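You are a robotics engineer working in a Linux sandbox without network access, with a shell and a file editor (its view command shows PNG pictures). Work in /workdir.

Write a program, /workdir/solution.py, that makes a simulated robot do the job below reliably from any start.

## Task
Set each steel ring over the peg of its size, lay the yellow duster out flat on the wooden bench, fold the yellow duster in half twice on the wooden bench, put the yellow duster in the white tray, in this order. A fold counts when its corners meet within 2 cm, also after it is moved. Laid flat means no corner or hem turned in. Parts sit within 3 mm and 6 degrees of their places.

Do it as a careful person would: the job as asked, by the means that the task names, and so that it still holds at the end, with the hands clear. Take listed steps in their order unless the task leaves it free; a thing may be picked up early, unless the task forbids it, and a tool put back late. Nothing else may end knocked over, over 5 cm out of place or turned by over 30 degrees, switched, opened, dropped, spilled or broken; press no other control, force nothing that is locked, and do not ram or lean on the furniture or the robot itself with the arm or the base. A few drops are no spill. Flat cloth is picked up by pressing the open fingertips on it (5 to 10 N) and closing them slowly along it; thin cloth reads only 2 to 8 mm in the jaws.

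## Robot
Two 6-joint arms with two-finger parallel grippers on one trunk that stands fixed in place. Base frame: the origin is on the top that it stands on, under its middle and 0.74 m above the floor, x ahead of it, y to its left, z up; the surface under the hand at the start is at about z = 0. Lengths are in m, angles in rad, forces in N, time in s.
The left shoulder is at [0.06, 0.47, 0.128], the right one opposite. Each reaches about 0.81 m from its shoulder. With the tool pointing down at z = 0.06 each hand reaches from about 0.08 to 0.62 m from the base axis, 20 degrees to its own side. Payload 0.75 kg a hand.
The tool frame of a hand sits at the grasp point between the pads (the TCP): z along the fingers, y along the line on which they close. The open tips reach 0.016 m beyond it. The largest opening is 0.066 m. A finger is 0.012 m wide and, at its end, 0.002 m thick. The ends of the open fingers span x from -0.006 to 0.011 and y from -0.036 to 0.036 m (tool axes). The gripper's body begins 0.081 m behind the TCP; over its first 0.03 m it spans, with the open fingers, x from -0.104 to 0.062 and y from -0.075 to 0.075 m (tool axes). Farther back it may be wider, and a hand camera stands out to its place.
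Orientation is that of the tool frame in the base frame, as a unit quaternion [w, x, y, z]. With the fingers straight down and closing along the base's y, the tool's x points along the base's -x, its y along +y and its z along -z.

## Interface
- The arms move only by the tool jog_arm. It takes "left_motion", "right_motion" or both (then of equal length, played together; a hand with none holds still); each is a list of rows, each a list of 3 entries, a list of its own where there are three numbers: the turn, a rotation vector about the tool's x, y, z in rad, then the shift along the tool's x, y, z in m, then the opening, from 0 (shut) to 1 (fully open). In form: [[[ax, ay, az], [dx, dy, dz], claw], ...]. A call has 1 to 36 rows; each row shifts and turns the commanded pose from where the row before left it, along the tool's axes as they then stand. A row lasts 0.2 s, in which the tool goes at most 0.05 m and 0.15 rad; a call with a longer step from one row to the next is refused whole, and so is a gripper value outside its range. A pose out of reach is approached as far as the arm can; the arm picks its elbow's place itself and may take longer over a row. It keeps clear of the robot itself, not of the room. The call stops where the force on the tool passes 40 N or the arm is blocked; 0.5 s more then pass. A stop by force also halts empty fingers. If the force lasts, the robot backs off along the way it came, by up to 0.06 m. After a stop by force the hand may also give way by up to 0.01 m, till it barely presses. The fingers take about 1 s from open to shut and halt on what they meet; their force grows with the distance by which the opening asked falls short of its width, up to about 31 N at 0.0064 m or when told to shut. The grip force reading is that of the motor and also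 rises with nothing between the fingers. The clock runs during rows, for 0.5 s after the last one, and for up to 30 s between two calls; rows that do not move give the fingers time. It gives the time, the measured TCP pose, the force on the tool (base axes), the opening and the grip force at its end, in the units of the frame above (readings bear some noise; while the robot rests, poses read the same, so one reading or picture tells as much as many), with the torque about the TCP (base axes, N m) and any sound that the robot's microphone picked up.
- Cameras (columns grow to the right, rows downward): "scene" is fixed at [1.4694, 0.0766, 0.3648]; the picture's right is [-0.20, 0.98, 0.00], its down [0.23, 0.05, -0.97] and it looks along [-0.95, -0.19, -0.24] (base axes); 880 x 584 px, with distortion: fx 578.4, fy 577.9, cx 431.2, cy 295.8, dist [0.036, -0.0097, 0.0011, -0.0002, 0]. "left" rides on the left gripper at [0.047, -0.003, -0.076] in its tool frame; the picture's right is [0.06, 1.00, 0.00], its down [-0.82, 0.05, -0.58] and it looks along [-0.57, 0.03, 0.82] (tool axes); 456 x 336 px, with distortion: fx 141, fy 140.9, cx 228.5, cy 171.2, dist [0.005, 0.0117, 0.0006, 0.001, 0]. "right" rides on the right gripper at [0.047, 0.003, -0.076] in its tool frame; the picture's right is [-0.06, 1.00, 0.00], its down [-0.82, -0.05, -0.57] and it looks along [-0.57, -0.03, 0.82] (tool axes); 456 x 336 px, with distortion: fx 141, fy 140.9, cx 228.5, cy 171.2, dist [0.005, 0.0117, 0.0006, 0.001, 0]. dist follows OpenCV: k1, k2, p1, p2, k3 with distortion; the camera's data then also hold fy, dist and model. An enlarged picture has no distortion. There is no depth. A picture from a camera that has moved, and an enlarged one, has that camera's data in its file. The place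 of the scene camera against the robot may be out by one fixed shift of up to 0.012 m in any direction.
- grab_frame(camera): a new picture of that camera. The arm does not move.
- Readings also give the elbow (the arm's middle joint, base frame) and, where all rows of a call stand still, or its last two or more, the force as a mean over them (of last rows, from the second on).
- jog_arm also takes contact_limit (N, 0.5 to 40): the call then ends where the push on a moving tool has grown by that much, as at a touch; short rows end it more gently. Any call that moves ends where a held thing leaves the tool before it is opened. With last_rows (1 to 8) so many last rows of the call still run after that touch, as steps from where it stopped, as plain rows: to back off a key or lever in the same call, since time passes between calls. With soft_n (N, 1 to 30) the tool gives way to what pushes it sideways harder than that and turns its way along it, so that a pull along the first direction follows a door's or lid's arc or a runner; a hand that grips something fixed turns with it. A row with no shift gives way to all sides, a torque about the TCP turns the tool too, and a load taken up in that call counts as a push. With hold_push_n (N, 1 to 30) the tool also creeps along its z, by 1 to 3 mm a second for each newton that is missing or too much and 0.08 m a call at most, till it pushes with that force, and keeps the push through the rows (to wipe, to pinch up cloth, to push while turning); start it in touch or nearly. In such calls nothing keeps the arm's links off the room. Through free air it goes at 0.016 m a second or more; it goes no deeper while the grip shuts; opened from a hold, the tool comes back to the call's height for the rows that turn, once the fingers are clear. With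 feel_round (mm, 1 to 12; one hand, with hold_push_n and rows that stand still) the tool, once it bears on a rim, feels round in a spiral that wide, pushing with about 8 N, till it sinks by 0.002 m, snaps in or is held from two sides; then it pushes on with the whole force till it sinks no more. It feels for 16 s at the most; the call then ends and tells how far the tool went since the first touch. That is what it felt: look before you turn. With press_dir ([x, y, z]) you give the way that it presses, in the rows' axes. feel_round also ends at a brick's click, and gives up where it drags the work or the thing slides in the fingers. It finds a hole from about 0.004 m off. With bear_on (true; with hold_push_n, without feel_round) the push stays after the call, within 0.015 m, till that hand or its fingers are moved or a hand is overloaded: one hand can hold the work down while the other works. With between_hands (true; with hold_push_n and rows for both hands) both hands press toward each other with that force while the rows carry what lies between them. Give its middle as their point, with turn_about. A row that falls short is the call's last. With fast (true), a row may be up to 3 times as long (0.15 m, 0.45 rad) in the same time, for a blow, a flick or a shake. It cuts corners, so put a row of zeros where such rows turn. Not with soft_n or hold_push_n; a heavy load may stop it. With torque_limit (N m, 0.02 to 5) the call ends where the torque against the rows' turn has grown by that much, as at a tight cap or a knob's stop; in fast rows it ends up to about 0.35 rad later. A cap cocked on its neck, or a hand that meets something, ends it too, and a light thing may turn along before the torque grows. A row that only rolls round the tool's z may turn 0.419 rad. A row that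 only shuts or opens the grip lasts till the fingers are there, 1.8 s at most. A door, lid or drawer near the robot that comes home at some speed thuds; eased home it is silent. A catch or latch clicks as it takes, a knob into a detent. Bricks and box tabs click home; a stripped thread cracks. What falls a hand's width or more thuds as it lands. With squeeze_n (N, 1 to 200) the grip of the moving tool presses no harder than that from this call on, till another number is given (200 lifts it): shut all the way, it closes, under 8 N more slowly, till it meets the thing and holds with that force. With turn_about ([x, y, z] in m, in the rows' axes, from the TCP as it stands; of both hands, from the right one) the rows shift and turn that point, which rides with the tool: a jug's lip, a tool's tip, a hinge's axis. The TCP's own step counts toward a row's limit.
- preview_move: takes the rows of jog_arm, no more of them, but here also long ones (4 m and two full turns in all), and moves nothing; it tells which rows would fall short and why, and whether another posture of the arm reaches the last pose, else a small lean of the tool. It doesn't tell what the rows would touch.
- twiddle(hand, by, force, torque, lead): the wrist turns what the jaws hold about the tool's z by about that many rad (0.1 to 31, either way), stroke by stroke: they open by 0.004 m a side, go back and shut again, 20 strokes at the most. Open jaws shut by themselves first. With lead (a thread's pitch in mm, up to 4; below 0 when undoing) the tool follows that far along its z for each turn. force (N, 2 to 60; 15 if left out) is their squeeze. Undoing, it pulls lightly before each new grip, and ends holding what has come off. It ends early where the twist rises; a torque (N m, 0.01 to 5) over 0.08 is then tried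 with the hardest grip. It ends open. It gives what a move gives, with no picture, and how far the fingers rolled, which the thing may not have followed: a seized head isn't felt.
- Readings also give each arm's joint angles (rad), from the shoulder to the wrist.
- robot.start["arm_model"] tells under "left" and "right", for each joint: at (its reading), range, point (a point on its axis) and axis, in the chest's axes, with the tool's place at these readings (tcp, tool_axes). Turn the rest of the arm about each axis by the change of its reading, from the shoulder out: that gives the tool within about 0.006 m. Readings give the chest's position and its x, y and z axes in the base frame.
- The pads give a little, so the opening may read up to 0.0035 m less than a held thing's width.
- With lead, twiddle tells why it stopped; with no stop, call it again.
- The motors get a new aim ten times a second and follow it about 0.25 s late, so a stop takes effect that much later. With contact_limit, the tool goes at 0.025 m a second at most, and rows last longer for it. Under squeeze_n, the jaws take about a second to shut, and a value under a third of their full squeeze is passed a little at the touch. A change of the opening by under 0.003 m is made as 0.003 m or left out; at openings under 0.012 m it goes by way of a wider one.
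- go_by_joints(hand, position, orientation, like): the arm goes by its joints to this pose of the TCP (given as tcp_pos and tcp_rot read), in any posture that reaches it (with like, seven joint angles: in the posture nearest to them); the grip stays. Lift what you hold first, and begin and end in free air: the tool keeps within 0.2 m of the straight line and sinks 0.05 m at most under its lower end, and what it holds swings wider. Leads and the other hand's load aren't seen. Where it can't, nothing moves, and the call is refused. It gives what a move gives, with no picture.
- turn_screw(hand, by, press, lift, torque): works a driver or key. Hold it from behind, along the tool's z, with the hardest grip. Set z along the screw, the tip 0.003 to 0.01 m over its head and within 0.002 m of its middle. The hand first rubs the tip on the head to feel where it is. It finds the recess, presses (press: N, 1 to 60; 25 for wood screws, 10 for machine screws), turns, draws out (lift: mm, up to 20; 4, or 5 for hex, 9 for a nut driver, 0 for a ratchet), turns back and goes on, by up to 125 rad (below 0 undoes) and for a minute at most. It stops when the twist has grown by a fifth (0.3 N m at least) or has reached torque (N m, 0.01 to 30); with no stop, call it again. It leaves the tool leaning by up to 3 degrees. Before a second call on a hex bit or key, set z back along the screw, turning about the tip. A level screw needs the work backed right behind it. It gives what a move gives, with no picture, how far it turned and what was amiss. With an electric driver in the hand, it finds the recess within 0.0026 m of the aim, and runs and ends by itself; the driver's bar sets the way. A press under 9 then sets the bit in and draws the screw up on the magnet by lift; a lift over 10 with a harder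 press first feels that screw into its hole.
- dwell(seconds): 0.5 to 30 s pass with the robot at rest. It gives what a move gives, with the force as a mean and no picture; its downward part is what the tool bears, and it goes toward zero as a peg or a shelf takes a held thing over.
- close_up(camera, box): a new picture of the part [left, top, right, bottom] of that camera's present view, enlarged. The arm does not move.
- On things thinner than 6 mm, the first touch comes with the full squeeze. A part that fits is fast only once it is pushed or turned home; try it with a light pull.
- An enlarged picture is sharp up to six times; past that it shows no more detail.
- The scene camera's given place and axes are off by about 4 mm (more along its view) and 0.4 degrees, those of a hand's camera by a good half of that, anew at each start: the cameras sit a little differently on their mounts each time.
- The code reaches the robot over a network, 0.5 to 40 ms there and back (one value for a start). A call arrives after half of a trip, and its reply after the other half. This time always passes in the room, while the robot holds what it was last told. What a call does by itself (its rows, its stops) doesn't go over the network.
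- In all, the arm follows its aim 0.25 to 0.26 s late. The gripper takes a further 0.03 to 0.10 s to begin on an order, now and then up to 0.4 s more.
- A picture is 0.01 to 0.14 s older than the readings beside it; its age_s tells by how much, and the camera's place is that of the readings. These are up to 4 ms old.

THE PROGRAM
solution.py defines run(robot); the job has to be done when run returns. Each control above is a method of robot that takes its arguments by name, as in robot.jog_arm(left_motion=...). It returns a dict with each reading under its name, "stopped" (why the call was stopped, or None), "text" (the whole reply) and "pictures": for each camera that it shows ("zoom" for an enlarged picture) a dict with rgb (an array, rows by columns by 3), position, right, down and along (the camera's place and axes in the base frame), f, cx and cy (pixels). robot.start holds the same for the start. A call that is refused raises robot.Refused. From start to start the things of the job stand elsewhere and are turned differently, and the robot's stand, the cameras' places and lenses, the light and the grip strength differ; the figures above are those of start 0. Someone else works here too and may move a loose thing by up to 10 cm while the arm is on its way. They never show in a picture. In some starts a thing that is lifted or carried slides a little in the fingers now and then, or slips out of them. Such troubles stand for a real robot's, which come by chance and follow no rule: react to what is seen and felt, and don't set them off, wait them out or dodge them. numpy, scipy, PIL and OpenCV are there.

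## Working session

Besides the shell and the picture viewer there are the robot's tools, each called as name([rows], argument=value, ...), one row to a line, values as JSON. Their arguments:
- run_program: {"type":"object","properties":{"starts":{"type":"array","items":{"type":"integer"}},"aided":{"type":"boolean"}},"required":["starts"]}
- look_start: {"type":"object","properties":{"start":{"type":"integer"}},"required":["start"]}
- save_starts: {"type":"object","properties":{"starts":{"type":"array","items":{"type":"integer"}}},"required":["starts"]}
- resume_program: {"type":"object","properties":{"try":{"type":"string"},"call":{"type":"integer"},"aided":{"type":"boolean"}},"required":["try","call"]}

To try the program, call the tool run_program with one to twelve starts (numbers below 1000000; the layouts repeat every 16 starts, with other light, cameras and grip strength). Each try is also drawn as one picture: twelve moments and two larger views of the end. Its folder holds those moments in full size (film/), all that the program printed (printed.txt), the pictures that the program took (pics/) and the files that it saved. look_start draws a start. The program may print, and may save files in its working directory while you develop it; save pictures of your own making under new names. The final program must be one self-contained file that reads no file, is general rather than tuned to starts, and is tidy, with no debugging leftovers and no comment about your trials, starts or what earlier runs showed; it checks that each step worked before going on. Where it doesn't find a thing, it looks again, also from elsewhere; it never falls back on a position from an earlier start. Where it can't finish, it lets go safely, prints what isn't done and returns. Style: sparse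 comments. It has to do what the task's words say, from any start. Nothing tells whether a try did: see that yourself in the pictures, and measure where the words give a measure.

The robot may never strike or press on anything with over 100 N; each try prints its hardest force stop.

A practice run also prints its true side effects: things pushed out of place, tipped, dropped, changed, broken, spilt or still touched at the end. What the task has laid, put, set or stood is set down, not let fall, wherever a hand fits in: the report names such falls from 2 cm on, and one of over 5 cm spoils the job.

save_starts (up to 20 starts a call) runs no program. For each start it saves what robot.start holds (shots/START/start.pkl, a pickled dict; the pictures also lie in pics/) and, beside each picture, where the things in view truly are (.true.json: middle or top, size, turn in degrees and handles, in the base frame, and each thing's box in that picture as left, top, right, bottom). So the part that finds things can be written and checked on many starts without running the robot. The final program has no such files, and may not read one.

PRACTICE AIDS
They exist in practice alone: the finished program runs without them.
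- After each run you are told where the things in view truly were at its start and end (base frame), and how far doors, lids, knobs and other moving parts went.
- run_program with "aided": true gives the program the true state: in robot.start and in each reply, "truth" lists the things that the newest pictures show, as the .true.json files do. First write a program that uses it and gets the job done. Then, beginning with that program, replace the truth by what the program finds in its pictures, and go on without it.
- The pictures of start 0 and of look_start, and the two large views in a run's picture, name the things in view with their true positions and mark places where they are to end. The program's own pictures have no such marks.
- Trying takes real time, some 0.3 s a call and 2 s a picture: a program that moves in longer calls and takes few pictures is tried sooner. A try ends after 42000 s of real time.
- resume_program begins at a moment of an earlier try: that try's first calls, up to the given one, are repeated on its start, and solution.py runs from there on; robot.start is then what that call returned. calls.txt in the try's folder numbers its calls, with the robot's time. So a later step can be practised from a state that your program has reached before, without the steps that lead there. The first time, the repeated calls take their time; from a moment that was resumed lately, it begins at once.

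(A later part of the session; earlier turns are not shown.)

```bash
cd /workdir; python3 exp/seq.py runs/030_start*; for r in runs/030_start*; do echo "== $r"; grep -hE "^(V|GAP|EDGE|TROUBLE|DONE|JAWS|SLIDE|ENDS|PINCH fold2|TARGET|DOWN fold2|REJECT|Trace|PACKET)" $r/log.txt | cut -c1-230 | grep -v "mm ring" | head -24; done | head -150
```

```text
160 S6 .23 qta ii .98 i .99 p ii .0 F .5{4,18} .46{4,21} <hem was missed> .46{4,21} <hem was missed> .46{4,21} m .26 q short .39 q short .36 q
161 S6 .27 qta .55 q t <d corner shows> .36 qta ii .86 p ii .96 i .96 p ii .98
162 S6 .26 qta ii .96 p ii .99 F .52{6,10} .45{5,10} <hem was missed> .45{5,10} <hem was missed> .45{5,10} m .37 qta ii .98 i .97
163 S6 .26 qta ii .96 F .51{15,21} .48{16,24} <hem was missed> .47{16,24} <hem was missed> .47{16,24} m .42 qta ii .75 p ii .93 p! p p
168 S6 .24 qta i .5 q short .22 q short .25 qta ii .82 p p
169 S6 .27 qta .86 qta ii .97 p ii .99 F .51{6,11} .47{7,12} <hem was missed> .47{7,12} <hem was missed> .47{7,12} m .32
170 S6 .28 qta ii .99 F .52{7,10} .46{6,22} <hem was missed> .46{6,22} <hem was missed> .46{6,22} m .32 qta ii .98 F .5{7,25}
171 S6 .26 q! q short .37 qta ii .98 i .98 p ii .0 i .0 p ii .99 F .5{11,25} .47{11,25} <hem was missed>
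172 S6 .28 q short .36 q t <d corner shows> .47 p ii .85 p ii .99 F .5{9,12} .46{11,12} <hem was missed> .46{11,12} <hem was missed> .46{11,12} m .34 q <0.19 0.12 0. ]> .47 p ii .97
173 S6 .28 qta ii .92 p ii .0 F .51{8,12} .47{9,12} <hem was missed> .47{9,12} <hem was missed> .47{9,12} m .26 qta
174 S6 .26 qta ii .93 p ii .99 F .51{8,8} .48{8,10} <hem was missed> .48{8,10} <hem was missed> .48{8,10} m .3 qta ii .49
175 S6 .25 q short .36 p ii .53 p ii .97 i .99 p ii .0 F .51{21,21} .47{21,24} <hem was missed> .47{21,24} <hem was missed> .47{21,24} m .24 q short .43 q
== runs/030_start160
V {'push': 2, 'roll': -1.3, 'aside': 0.072, 'down2': 'level', 'land': 0.014, 'direct': 0, 'slack': 3, 'leeway': 0.04}
EDGE 0.5474570142797721
GAP 344 heading 90
SLIDE 1 pressed off [-0.   0.7  1.8] roll 9/0 tilt 0.00 F 4.0 tips [352.9 157.7   1.8] F [-0.9  0.1  4. ] own [[282, 250, 1], [286, 239, 15], [278, -50, 2], [282, -48, 1]]
SLIDE 1 moved [-1.6  3.8  0.6] tips [354.5 498.    1.2] F [ 0.2 -2.6  4.8] own [[283, 572, -30], [288, 581, -10], [280, 290, 2], [284, 291, 1]]
SLIDE 1 mended [-1.1  0.1  0.5] tips [354.  501.7   1.3] F [ 3.  -2.8  5.7] own [[283, 562, -38], [288, 577, -23], [279, 294, 2], [283, 295, 1]]
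GAP 0 heading 90
ENDS over [[281.0, 295.0], [426.0, 297.0], [426.0, 554.0], [281.0, 556.0]] target [281.  296.2   0. ] 0 seen [279.8 553.    0. ] -7 end [279.8 592.2   0. ] own [[281, 563, -39], [286, 578, -25], [280, 294, 2], [284, 296, 1]]
JAWS before tips-point [  0.8  50.8 -12.9] roll -1.291 w 59.5 F [ 2.5  5.1 -4.7] own [[281, 563, -39], [286, 578, -25], [280, 294, 2], [284, 296, 1]]
JAWS round tips-point [ 0.1  0.4 -9.3] roll -1.304 w 59.5 F [ 4.1  5.4 -4.3] own [[281, 563, -39], [286, 578, -25], [280, 294, 2], [284, 296, 1]]
JAWS shut tips-point [ 1.4 -0.4  6.2] roll -1.301 w 0.0 F [ 3.1  4.8 -5.1] own [[281, 563, -39], [286, 578, -25], [280, 294, 2], [284, 296, 1]]
TROUBLE the duster's hem was missed
GAP 0 heading 90
ENDS over [[280.0, 295.0], [426.0, 297.0], [426.0, 554.0], [281.0, 557.0]] target [280.6 296.    0. ] 0 seen [280.2 553.1   0. ] -7 end [280.3 592.    0. ] own [[281, 563, -39], [286, 578, -25], [280, 294, 2], [284, 296, 1]]
JAWS before tips-point [  0.1  50.8 -12.5] roll -1.297 w 60.0 F [ 3.2  5.9 -4.3] own [[281, 563, -39], [286, 578, -25], [280, 294, 2], [284, 296, 1]]
JAWS round tips-point [  0.2  -0.5 -11.9] roll -1.294 w 60.0 F [ 4.1  4.6 -4.3] own [[281, 563, -39], [286, 578, -25], [280, 294, 2], [284, 296, 1]]
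JAWS shut tips-point [ 1.  -0.9  4.8] roll -1.291 w 0.0 F [ 2.6  4.  -4.8] own [[281, 563, -39], [286, 578, -25], [280, 294, 2], [284, 296, 1]]
TROUBLE the duster's hem was missed
== runs/030_start161
V {'push': 5, 'roll': -1.5, 'aside': 0.072, 'down2': 'level', 'land': 0.014, 'direct': 0, 'slack': 3, 'leeway': 0.04}
TROUBLE no second corner shows
== runs/030_start162
V {'push': 2, 'roll': -1.3, 'aside': 0.072, 'down2': 'axial', 'land': 0.018, 'direct': 0, 'slack': 3, 'leeway': 0.04}
EDGE 0.5529966426119832
GAP 350 heading 91
SLIDE 1 pressed off [ 0.1  1.  -0.1] roll -1/0 tilt 0.00 F 4.7 tips [348.6 157.6  -0.1] F [-0.2 -0.2  4.7] own [[282, 248, 1], [285, 242, 1], [289, -53, 4], [282, -46, 1]]
SLIDE 1 moved [-2.4  4.7 -0.3] tips [351.  502.8   0.2] F [-0.4 -3.6  5.8] own [[286, 576, -29], [289, 567, -28], [294, 291, 3], [287, 298, 1]]
SLIDE 1 mended [-1.8  0.3 -0.4] tips [350.4 507.3   0.3] F [ 4.1 -2.   5.3] own [[286, 570, -37], [288, 565, -33], [294, 295, 3], [287, 303, 1]]
GAP -2 heading 91
ENDS over [[281.0, 302.0], [427.0, 306.0], [420.0, 559.0], [276.0, 559.0]] target [282.6 300.3   0. ] 5 seen [275.9 561.    0. ] 1 end [275. 597.   0.] own [[283, 567, -39], [286, 564, -35], [294, 296, 3], [287, 304, 1]]
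JAWS before tips-point [ -1.   49.6 -13.6] roll -1.296 w 59.7 F [ 1.7  2.8 -3.9] own [[283, 567, -39], [286, 564, -35], [294, 296, 3], [287, 304, 1]]
JAWS round tips-point [  0.8  -1.  -14.9] roll -1.299 w 59.7 F [ 3.5  5.6 -4.7] own [[283, 567, -39], [286, 564, -35], [294, 296, 3], [287, 304, 1]]
JAWS shut tips-point [ 3.5 -1.5 -0.6] roll -1.296 w 0.0 F [ 3.3  4.3 -6.2] own [[283, 567, -39], [286, 564, -35], [294, 296, 3], [287, 304, 1]]
TROUBLE the duster's hem was missed
GAP -2 heading 91
ENDS over [[282.0, 301.0], [428.0, 306.0], [421.0, 559.0], [276.0, 558.0]] target [283.  300.2   0. ] 5 seen [276.4 560.6   0. ] 1 end [275.5 596.9   0. ] own [[283, 567, -39], [286, 564, -35], [294, 296, 3], [287, 304, 1]]
JAWS before tips-point [ -0.6  48.7 -15. ] roll -1.299 w 60.0 F [ 3.1  3.  -4.9] own [[283, 567, -39], [286, 564, -35], [294, 296, 3], [287, 304, 1]]
JAWS round tips-point [  1.9   3.6 -10.8] roll -1.294 w 60.0 F [ 3.2  5.2 -4.5] own [[283, 567, -39], [286, 564, -35], [294, 296, 3], [287, 304, 1]]
JAWS shut tips-point [1.5 3.2 5.4] roll -1.289 w 0.0 F [ 4.4  3.3 -4.5] own [[283, 567, -39], [286, 564, -35], [294, 296, 3], [287, 304, 1]]
TROUBLE the duster's hem was missed
== runs/030_start163
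V {'push': 5, 'roll': -1.5, 'aside': 0.072, 'down2': 'level', 'land': 0.018, 'direct': 0.035, 'slack': 3, 'leeway': 0.04}
EDGE 0.5494690777920135
GAP 347 heading 87
SLIDE 1 pressed off [0.4 1.1 3.7] roll -2/0 tilt 0.00 F 4.3 tips [362.8 157.4   3.7] F [ 0.  -0.6  4.3] own [[308, 259, 1], [292, 244, 1], [278, -47, 3], [284, -33, 1]]
SLIDE 1 moved [-2.9  5.8  1.4] tips [365.7 498.3   2.2] F [ 0.5 -2.7  8.9] own [[313, 559, -44], [296, 571, -24], [280, 292, 3], [286, 307, 1]]
SLIDE 1 mended [-2.  -0.3  1.4] tips [364.8 504.4   2.2] F [ 3.5 -2.5  7.1] own [[313, 567, -48], [296, 573, -30], [280, 298, 2], [286, 313, 1]]
GAP -1 heading 88
ENDS over [[282.0, 301.0], [426.0, 298.0], [433.0, 572.0], [292.0, 570.0]] target [282.  299.2   0. ] 2 seen [290.7 571.1   0. ] 4 end [291.8 602.5   0. ] own [[310, 566, -49], [294, 573, -32], [280, 299, 3], [286, 314, 1]]
JAWS before tips-point [  2.4  50.2 -12.3] roll -1.5 w 59.9 F [ 3.1  5.1 -6.2] own [[310, 566, -49], [294, 573, -32], [280, 299, 3], [286, 314, 1]]
JAWS round tips-point [ 0.4  0.8 -9.5] roll -1.504 w 59.9 F [ 3.6  4.6 -5.4] own [[310, 566, -49], [294, 573, -32], [280, 299, 3], [286, 314, 1]]
JAWS shut tips-point [ 1.2 -0.1  6.9] roll -1.497 w 0.0 F [ 2.9  4.5 -5.9] own [[310, 567, -50], [294, 573, -32], [280, 299, 3], [286, 314, 1]]
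TROUBLE the duster's hem was missed
GAP -1 heading 88
ENDS over [[282.0, 301.0], [425.0, 299.0], [433.0, 570.0], [291.0, 568.0]] target [282.2 298.3   0. ] 2 seen [290.5 570.    0. ] 4 end [291.5 601.6   0. ] own [[310, 567, -50], [294, 573, -32], [280, 299, 3], [286, 314, 1]]
JAWS before tips-point [  2.6  50.8 -11.9] roll -1.497 w 59.9 F [ 3.6  4.9 -6. ] own [[310, 567, -50], [294, 573, -32], [280, 299, 3], [286, 314, 1]]
JAWS round tips-point [-0.5  0.6 -8.8] roll -1.495 w 59.9 F [ 4.4  4.5 -5.4] own [[310, 567, -50], [294, 573, -32], [280, 299, 3], [286, 314, 1]]
JAWS shut tips-point [0.3 0.1 6.8] roll -1.493 w 0.0 F [ 3.6  5.  -4.9] own [[310, 567, -49], [294, 573, -32], [280, 299, 3], [286, 314, 1]]
TROUBLE the duster's hem was missed
== runs/030_start168
V {'push': 0, 'roll': -1.3, 'aside': 0.072, 'down2': 'level', 'land': 0.014, 'direct': 0, 'slack': 3, 'leeway': 0.04}
TROUBLE the 8 mm peg is not where it was
== runs/030_start169
V {'push': 3, 'roll': -1.5, 'aside': 0.072, 'down2': 'axial', 'land': 0.014, 'direct': 0, 'slack': 3, 'leeway': 0.04}
EDGE 0.647771728347875
GAP 393 heading 91
SLIDE 1 pressed off [-0.5  0.7  0.6] roll 0/0 tilt 0.00 F 5.1 tips [355.1 208.9   0.6] F [-0.5  0.8  5.1] own [[290, 2, 1], [281, 293, 1], [281, 302, 8], [288, 8, 3]]
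SLIDE 1 moved [ 0.7  3.9 -0.4] tips [354.3 598.1   1. ] F [-3.7 -3.   2.9] own [[292, 390, 1], [282, 667, -23], [282, 680, -23], [289, 397, 3]]
SLIDE 1 mended [-0.1  0.5 -0.3] tips [355.2 601.5   0.9] F [-4.9 -5.5  6.2] own [[291, 394, 1], [282, 662, -28], [282, 674, -32], [289, 400, 3]]
GAP 1 heading 91
ENDS over [[287.0, 394.0], [434.0, 399.0], [426.0, 654.0], [283.0, 655.0]] target [288.6 392.7   0. ] 4 seen [282.7 654.9   0. ] -6 end [281.8 689.7   0. ] own [[292, 394, 1], [282, 662, -29], [281, 674, -33], [289, 400, 3]]
JAWS before tips-point [  1.4  50.2 -13.9] roll -1.398 w 60.0 F [ 3.5  6.7 -6.4] own [[292, 394, 1], [282, 662, -29], [281, 674, -33], [289, 400, 3]]
JAWS round tips-point [-0.8  1.  -9.1] roll -1.499 w 60.0 F [ 4.9  8.3 -6.3] own [[292, 394, 1], [282, 662, -29], [281, 674, -33], [289, 400, 3]]
JAWS shut tips-point [0.3 1.7 6.6] roll -1.498 w 0.0 F [ 3.9  7.9 -5.5] own [[292, 394, 1], [282, 662, -29], [281, 674, -33], [289, 400, 3]]
TROUBLE the duster's hem was missed
GAP 1 heading 91
ENDS over [[287.0, 393.0], [434.0, 399.0], [426.0, 653.0], [282.0, 654.0]] target [288.7 392.7   0. ] 3 seen [282.2 654.5   0. ] -5 end [281.3 689.6   0. ] own [[292, 394, 1], [282, 662, -29], [281, 674, -33], [289, 400, 3]]
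JAWS before tips-point [  0.9  51.2 -13.5] roll -1.391 w 60.0 F [ 4.8  8.6 -6.2] own [[292, 394, 1], [282, 662, -29], [281, 674, -33], [289, 400, 3]]
JAWS round tips-point [ 1.   1.1 -9.7] roll -1.501 w 60.0 F [ 3.5  7.3 -6.2] own [[292, 394, 1], [282, 662, -29], [281, 674, -33], [289, 400, 3]]
JAWS shut tips-point [ 1.7 -0.2  6. ] roll -1.501 w 0.0 F [ 5.1  7.3 -6.4] own [[292, 394, 1], [282, 662, -29], [281, 674, -33], [289, 400, 3]]
TROUBLE the duster's hem was missed
== runs/030_start170
V {'push': 2, 'roll': -1.5, 'aside': 0.072, 'down2': 'level', 'land': 0.018, 'direct': 0, 'slack': 3, 'leeway': 0.04}
EDGE 0.5475218415313898
GAP 345 heading 90
SLIDE 1 pressed off [ 0.1 -0.5  2. ] roll -1/0 tilt 0.00 F 5.5 tips [348.2 155.4   2. ] F [ 1.3 -2.7  5.5] own [[279, -53, 6], [282, -48, 2], [282, 245, 1], [278, 237, 7]]
SLIDE 1 moved [-2.9  3.8  1.5] tips [351.1 496.7   0.6] F [ 1.1 -3.2  6.9] own [[285, 288, 6], [287, 292, 2], [286, 566, -27], [283, 574, -11]]
SLIDE 1 mended [-1.3 -1.1  1.6] tips [349.5 501.6   0.5] F [ 6.1 -1.3  4.4] own [[285, 292, 6], [287, 297, 2], [285, 563, -34], [281, 572, -20]]
GAP 0 heading 92
ENDS over [[281.0, 294.0], [425.0, 300.0], [418.0, 557.0], [274.0, 556.0]] target [281. 294.   0.] 1 seen [273.  553.7   0. ] -3 end [272.  591.8   0. ] own [[285, 293, 6], [287, 298, 2], [282, 558, -39], [279, 573, -22]]
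JAWS before tips-point [ -1.5  50.5 -13.4] roll -1.497 w 60.0 F [ 2.6  4.2 -3.8] own [[285, 293, 6], [287, 298, 2], [282, 558, -39], [279, 573, -22]]
JAWS round tips-point [  0.6  -0.6 -11.3] roll -1.501 w 60.0 F [ 3.6  5.2 -5.6] own [[285, 293, 6], [287, 298, 2], [282, 558, -39], [279, 573, -22]]
JAWS shut tips-point [ 2.2 -0.6  4.6] roll -1.498 w 0.0 F [ 3.3  4.1 -5.1] own [[285, 293, 6], [287, 298, 2], [282, 558, -39], [279, 573, -22]]
TROUBLE the duster's hem was missed
GAP 0 heading 91
ENDS over [[280.0, 294.0], [425.0, 300.0], [418.0, 556.0], [274.0, 555.0]] target [280.7 294.4   0. ] 1 seen [273.3 553.4   0. ] -4 end [272.4 592.2   0. ] own [[285, 293, 6], [287, 298, 2], [282, 558, -39], [279, 573, -22]]
JAWS before tips-point [ -0.9  48.7 -14.1] roll -1.5 w 60.0 F [ 0.1  2.1 -3.6] own [[285, 293, 6], [287, 298, 2], [282, 558, -39], [279, 573, -22]]
JAWS round tips-point [  0.8   1.7 -11.5] roll -1.499 w 60.0 F [ 4.3  4.7 -5.7] own [[285, 293, 6], [287, 298, 2], [282, 558, -39], [279, 573, -22]]
JAWS shut tips-point [3.5 1.4 5.4] roll -1.498 w 0.0 F [ 3.3  4.9 -5.6] own [[285, 293, 6], [287, 298, 2], [282, 558, -39], [279, 573, -22]]
TROUBLE the duster's hem was missed
EDGE 0.5475617859566151
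GAP 346 heading 89
SLIDE 1 pressed off [-0.9  0.2  2. ] roll 2/0 tilt 0.00 F 5.6 tips [345.9 155.6   2. ] F [0.2 0.4 5.6] own [[278, 246, 9], [296, 230, 1], [281, -47, 1], [275, -48, 6]]
== runs/030_start171
V {'push': 5, 'roll': -1.3, 'aside': 0.072, 'down2': 'axial', 'land': 0.018, 'direct': 0.035, 'slack': 3, 'leeway': 0.04}
EDGE 0.5506465036187934
GAP 344 heading 87
SLIDE 1 pressed off [ 0.1 -0.7  1.4] roll 2/0 tilt 0.00 F 4.7 tips [357.  159.1   1.4] F [-1.6  0.3  4.7] own [[311, 259, 3], [288, 249, 1], [274, -46, 7], [280, -36, 5]]
SLIDE 1 moved [-4.4  5.6  2.5] tips [361.4 497.9  -1.1] F [ 4.6 -2.6 10.5] own [[316, 573, -39], [295, 574, -26], [278, 293, 7], [283, 303, 5]]
SLIDE 1 mended [-1.3 -0.1  2.6] tips [358.3 503.7  -1.2] F [ 6.7 -2.   8.6] own [[314, 572, -45], [292, 574, -33], [277, 298, 7], [282, 308, 4]]
GAP -3 heading 88
ENDS over [[276.0, 304.0], [419.0, 301.0], [429.0, 574.0], [286.0, 571.0]] target [278.1 304.3   0. ] -1 seen [287.4 573.9   0. ] 4 end [288.6 605.1   0. ] own [[310, 570, -47], [288, 573, -34], [277, 299, 7], [282, 309, 4]]
JAWS before tips-point [  2.6  50.3 -14.2] roll -1.297 w 60.1 F [ 4.4  6.4 -5.3] own [[310, 570, -47], [288, 573, -34], [277, 299, 7], [282, 309, 4]]
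JAWS round tips-point [ -0.3  -0.1 -11.4] roll -1.298 w 60.1 F [ 4.2  5.8 -4.6] own [[310, 570, -47], [288, 573, -34], [277, 299, 7], [282, 309, 4]]
JAWS shut tips-point [ 0.4 -1.   4.7] roll -1.295 w 0.0 F [ 4.2  5.5 -4.5] own [[310, 570, -47], [288, 573, -34], [277, 299, 7], [282, 309, 4]]
TROUBLE the duster's hem was missed
== runs/030_start172
V {'push': 2, 'roll': -1.5, 'aside': 0.072, 'down2': 'level', 'land': 0.014, 'direct': 0, 'slack': 3, 'leeway': 0.04}
TROUBLE no second corner shows
EDGE 0.5494100168204071
GAP 346 heading 89
SLIDE 1 pressed off [0.9 0.4 0.7] roll -3/0 tilt 0.00 F 6.4 tips [357.7 157.1   0.7] F [ 0.7 -1.6  6.4] own [[284, -46, 1], [276, -39, 7], [288, 249, 9], [284, 245, 1]]
SLIDE 1 moved [-2.8  4.6 -0.6] tips [360.6 498.6   1.3] F [ 2.1 -3.   6.5] own [[289, 294, 1], [282, 301, 7], [292, 568, -32], [292, 553, -32]]
SLIDE 1 mended [-1.9 -1.2 -0.6] tips [359.7 504.5   1.3] F [ 6.3 -1.3  4.7] own [[289, 300, 1], [281, 306, 7], [292, 563, -42], [293, 551, -40]]
GAP 1 heading 90
ENDS over [[284.0, 298.0], [427.0, 296.0], [430.0, 556.0], [286.0, 555.0]] target [285.8 298.8   0. ] 5 seen [287.1 555.3   0. ] 3 end [287.4 590.7   0. ] own [[289, 300, 1], [281, 306, 7], [292, 564, -42], [292, 552, -41]]
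JAWS before tips-point [  1.1  49.7 -14.6] roll -1.498 w 59.6 F [ 2.4  4.  -5.8] own [[289, 300, 1], [281, 306, 7], [292, 564, -42], [292, 552, -41]]
JAWS round tips-point [  1.    1.1 -12. ] roll -1.498 w 59.6 F [ 4.4  5.2 -5.7] own [[289, 300, 1], [281, 306, 7], [292, 564, -42], [292, 552, -41]]
JAWS shut tips-point [1.7 0.8 4.6] roll -1.498 w 0.0 F [ 3.6  5.6 -4.6] own [[289, 300, 1], [281, 306, 7], [292, 564, -42], [292, 552, -41]]
TROUBLE the duster's hem was missed
GAP 1 heading 89
ENDS over [[284.0, 299.0], [428.0, 297.0], [431.0, 555.0], [287.0, 555.0]] target [285.3 298.5   0. ] 6 seen [287.  556.1   0. ] 4 end [287.4 590.3   0. ] own [[289, 300, 1], [281, 306, 7], [292, 564, -42], [292, 552, -41]]
JAWS before tips-point [  1.6  50.4 -13.4] roll -1.494 w 60.1 F [ 4.6  6.9 -5.6] own [[289, 300, 1], [281, 306, 7], [292, 564, -42], [292, 552, -41]]
JAWS round tips-point [  0.4   1.  -12.7] roll -1.498 w 60.1 F [ 4.3  5.9 -5.7] own [[289, 300, 1], [281, 306, 7], [292, 564, -42], [292, 552, -41]]
JAWS shut tips-point [ 0.8 -0.   3.3] roll -1.5 w 0.0 F [ 3.7  4.5 -6.8] own [[289, 300, 1], [281, 306, 7], [292, 564, -42], [292, 552, -41]]
TROUBLE the duster's hem was missed
TROUBLE the right hand does not reach [0.19 0.12 0.  ]
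== runs/030_start173
V {'push': 5, 'roll': -1.3, 'aside': 0.072, 'down2': 'level', 'land': 0.014, 'direct': 0, 'slack': 3, 'leeway': 0.04}
EDGE 0.545602415598729
GAP 345 heading 91
SLIDE 1 pressed off [1.3 1.1 1.4] roll -3/0 tilt 0.00 F 6.2 tips [350.8 155.3   1.4] F [-0.5 -1.6  6.2] own [[284, -50, 1], [280, -44, 11], [277, 251, 1], [281, 243, 1]]
SLIDE 1 moved [-2.3  4.   0.3] tips [353.1 496.2   1.1] F [-1.7 -3.   7.1] own [[284, 289, 1], [281, 296, 11], [279, 574, -28], [283, 565, -25]]
SLIDE 1 mended [-1.5 -0.1  0.2] tips [352.3 500.3   1.1] F [-0.3 -4.4  6.6] own [[284, 293, 1], [280, 300, 11], [277, 570, -33], [282, 563, -29]]
GAP 1 heading 91
ENDS over [[279.0, 292.0], [426.0, 294.0], [423.0, 551.0], [276.0, 553.0]] target [279.9 291.1   0. ] 5 seen [276.9 550.3   0. ] -1 end [276.5 588.3   0. ] own [[284, 293, 1], [281, 299, 11], [275, 571, -33], [280, 564, -28]]
JAWS before tips-point [ -0.6  49.5 -12.5] roll -1.294 w 60.1 F [ 3.3  4.8 -3.8] own [[284, 293, 1], [281, 299, 11], [275, 571, -33], [280, 564, -28]]
JAWS round tips-point [  1.4   1.3 -11.1] roll -1.303 w 60.1 F [ 3.8  5.3 -4.3] own [[284, 293, 1], [281, 299, 11], [275, 571, -33], [280, 564, -28]]
JAWS shut tips-point [2.4 1.9 5.3] roll -1.3 w 0.0 F [ 2.1  4.  -4.3] own [[284, 293, 1], [281, 299, 11], [275, 571, -33], [280, 564, -28]]
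```

```bash
cd /workdir && ls runs | tail -15 && wc -l src/*.py
```

```text
029_start157
029_start158
029_start159
030_start160
030_start161
030_start162
030_start163
030_start168
030_start169
030_start170
030_start171
030_start172
030_start173
030_start174
030_start175
   687 src/cloth.py
   372 src/cloth_v2.py
   451 src/cloth_v3.py
   483 src/cloth_v4.py
   514 src/cloth_v5.py
   554 src/cloth_v6.py
   570 src/cloth_v7.py
   638 src/cloth_v8.py
   353 src/core.py
   152 src/core_old.py
   273 src/core_v1.py
   324 src/core_v5.py
   353 src/core_v8.py
   128 src/dev.py
   150 src/dev_v6.py
   131 src/dev_v7.py
   114 src/dev_v8.py
    16 src/main.py
   375 src/rings.py
   312 src/rings_v1.py
   369 src/rings_v7.py
   370 src/rings_v8.py
   300 src/see.py
   151 src/see_old.py
   291 src/see_v1.py
   205 src/sheet.py
   175 src/sheet_v7.py
   193 src/sheet_v8.py
  9004 total
```

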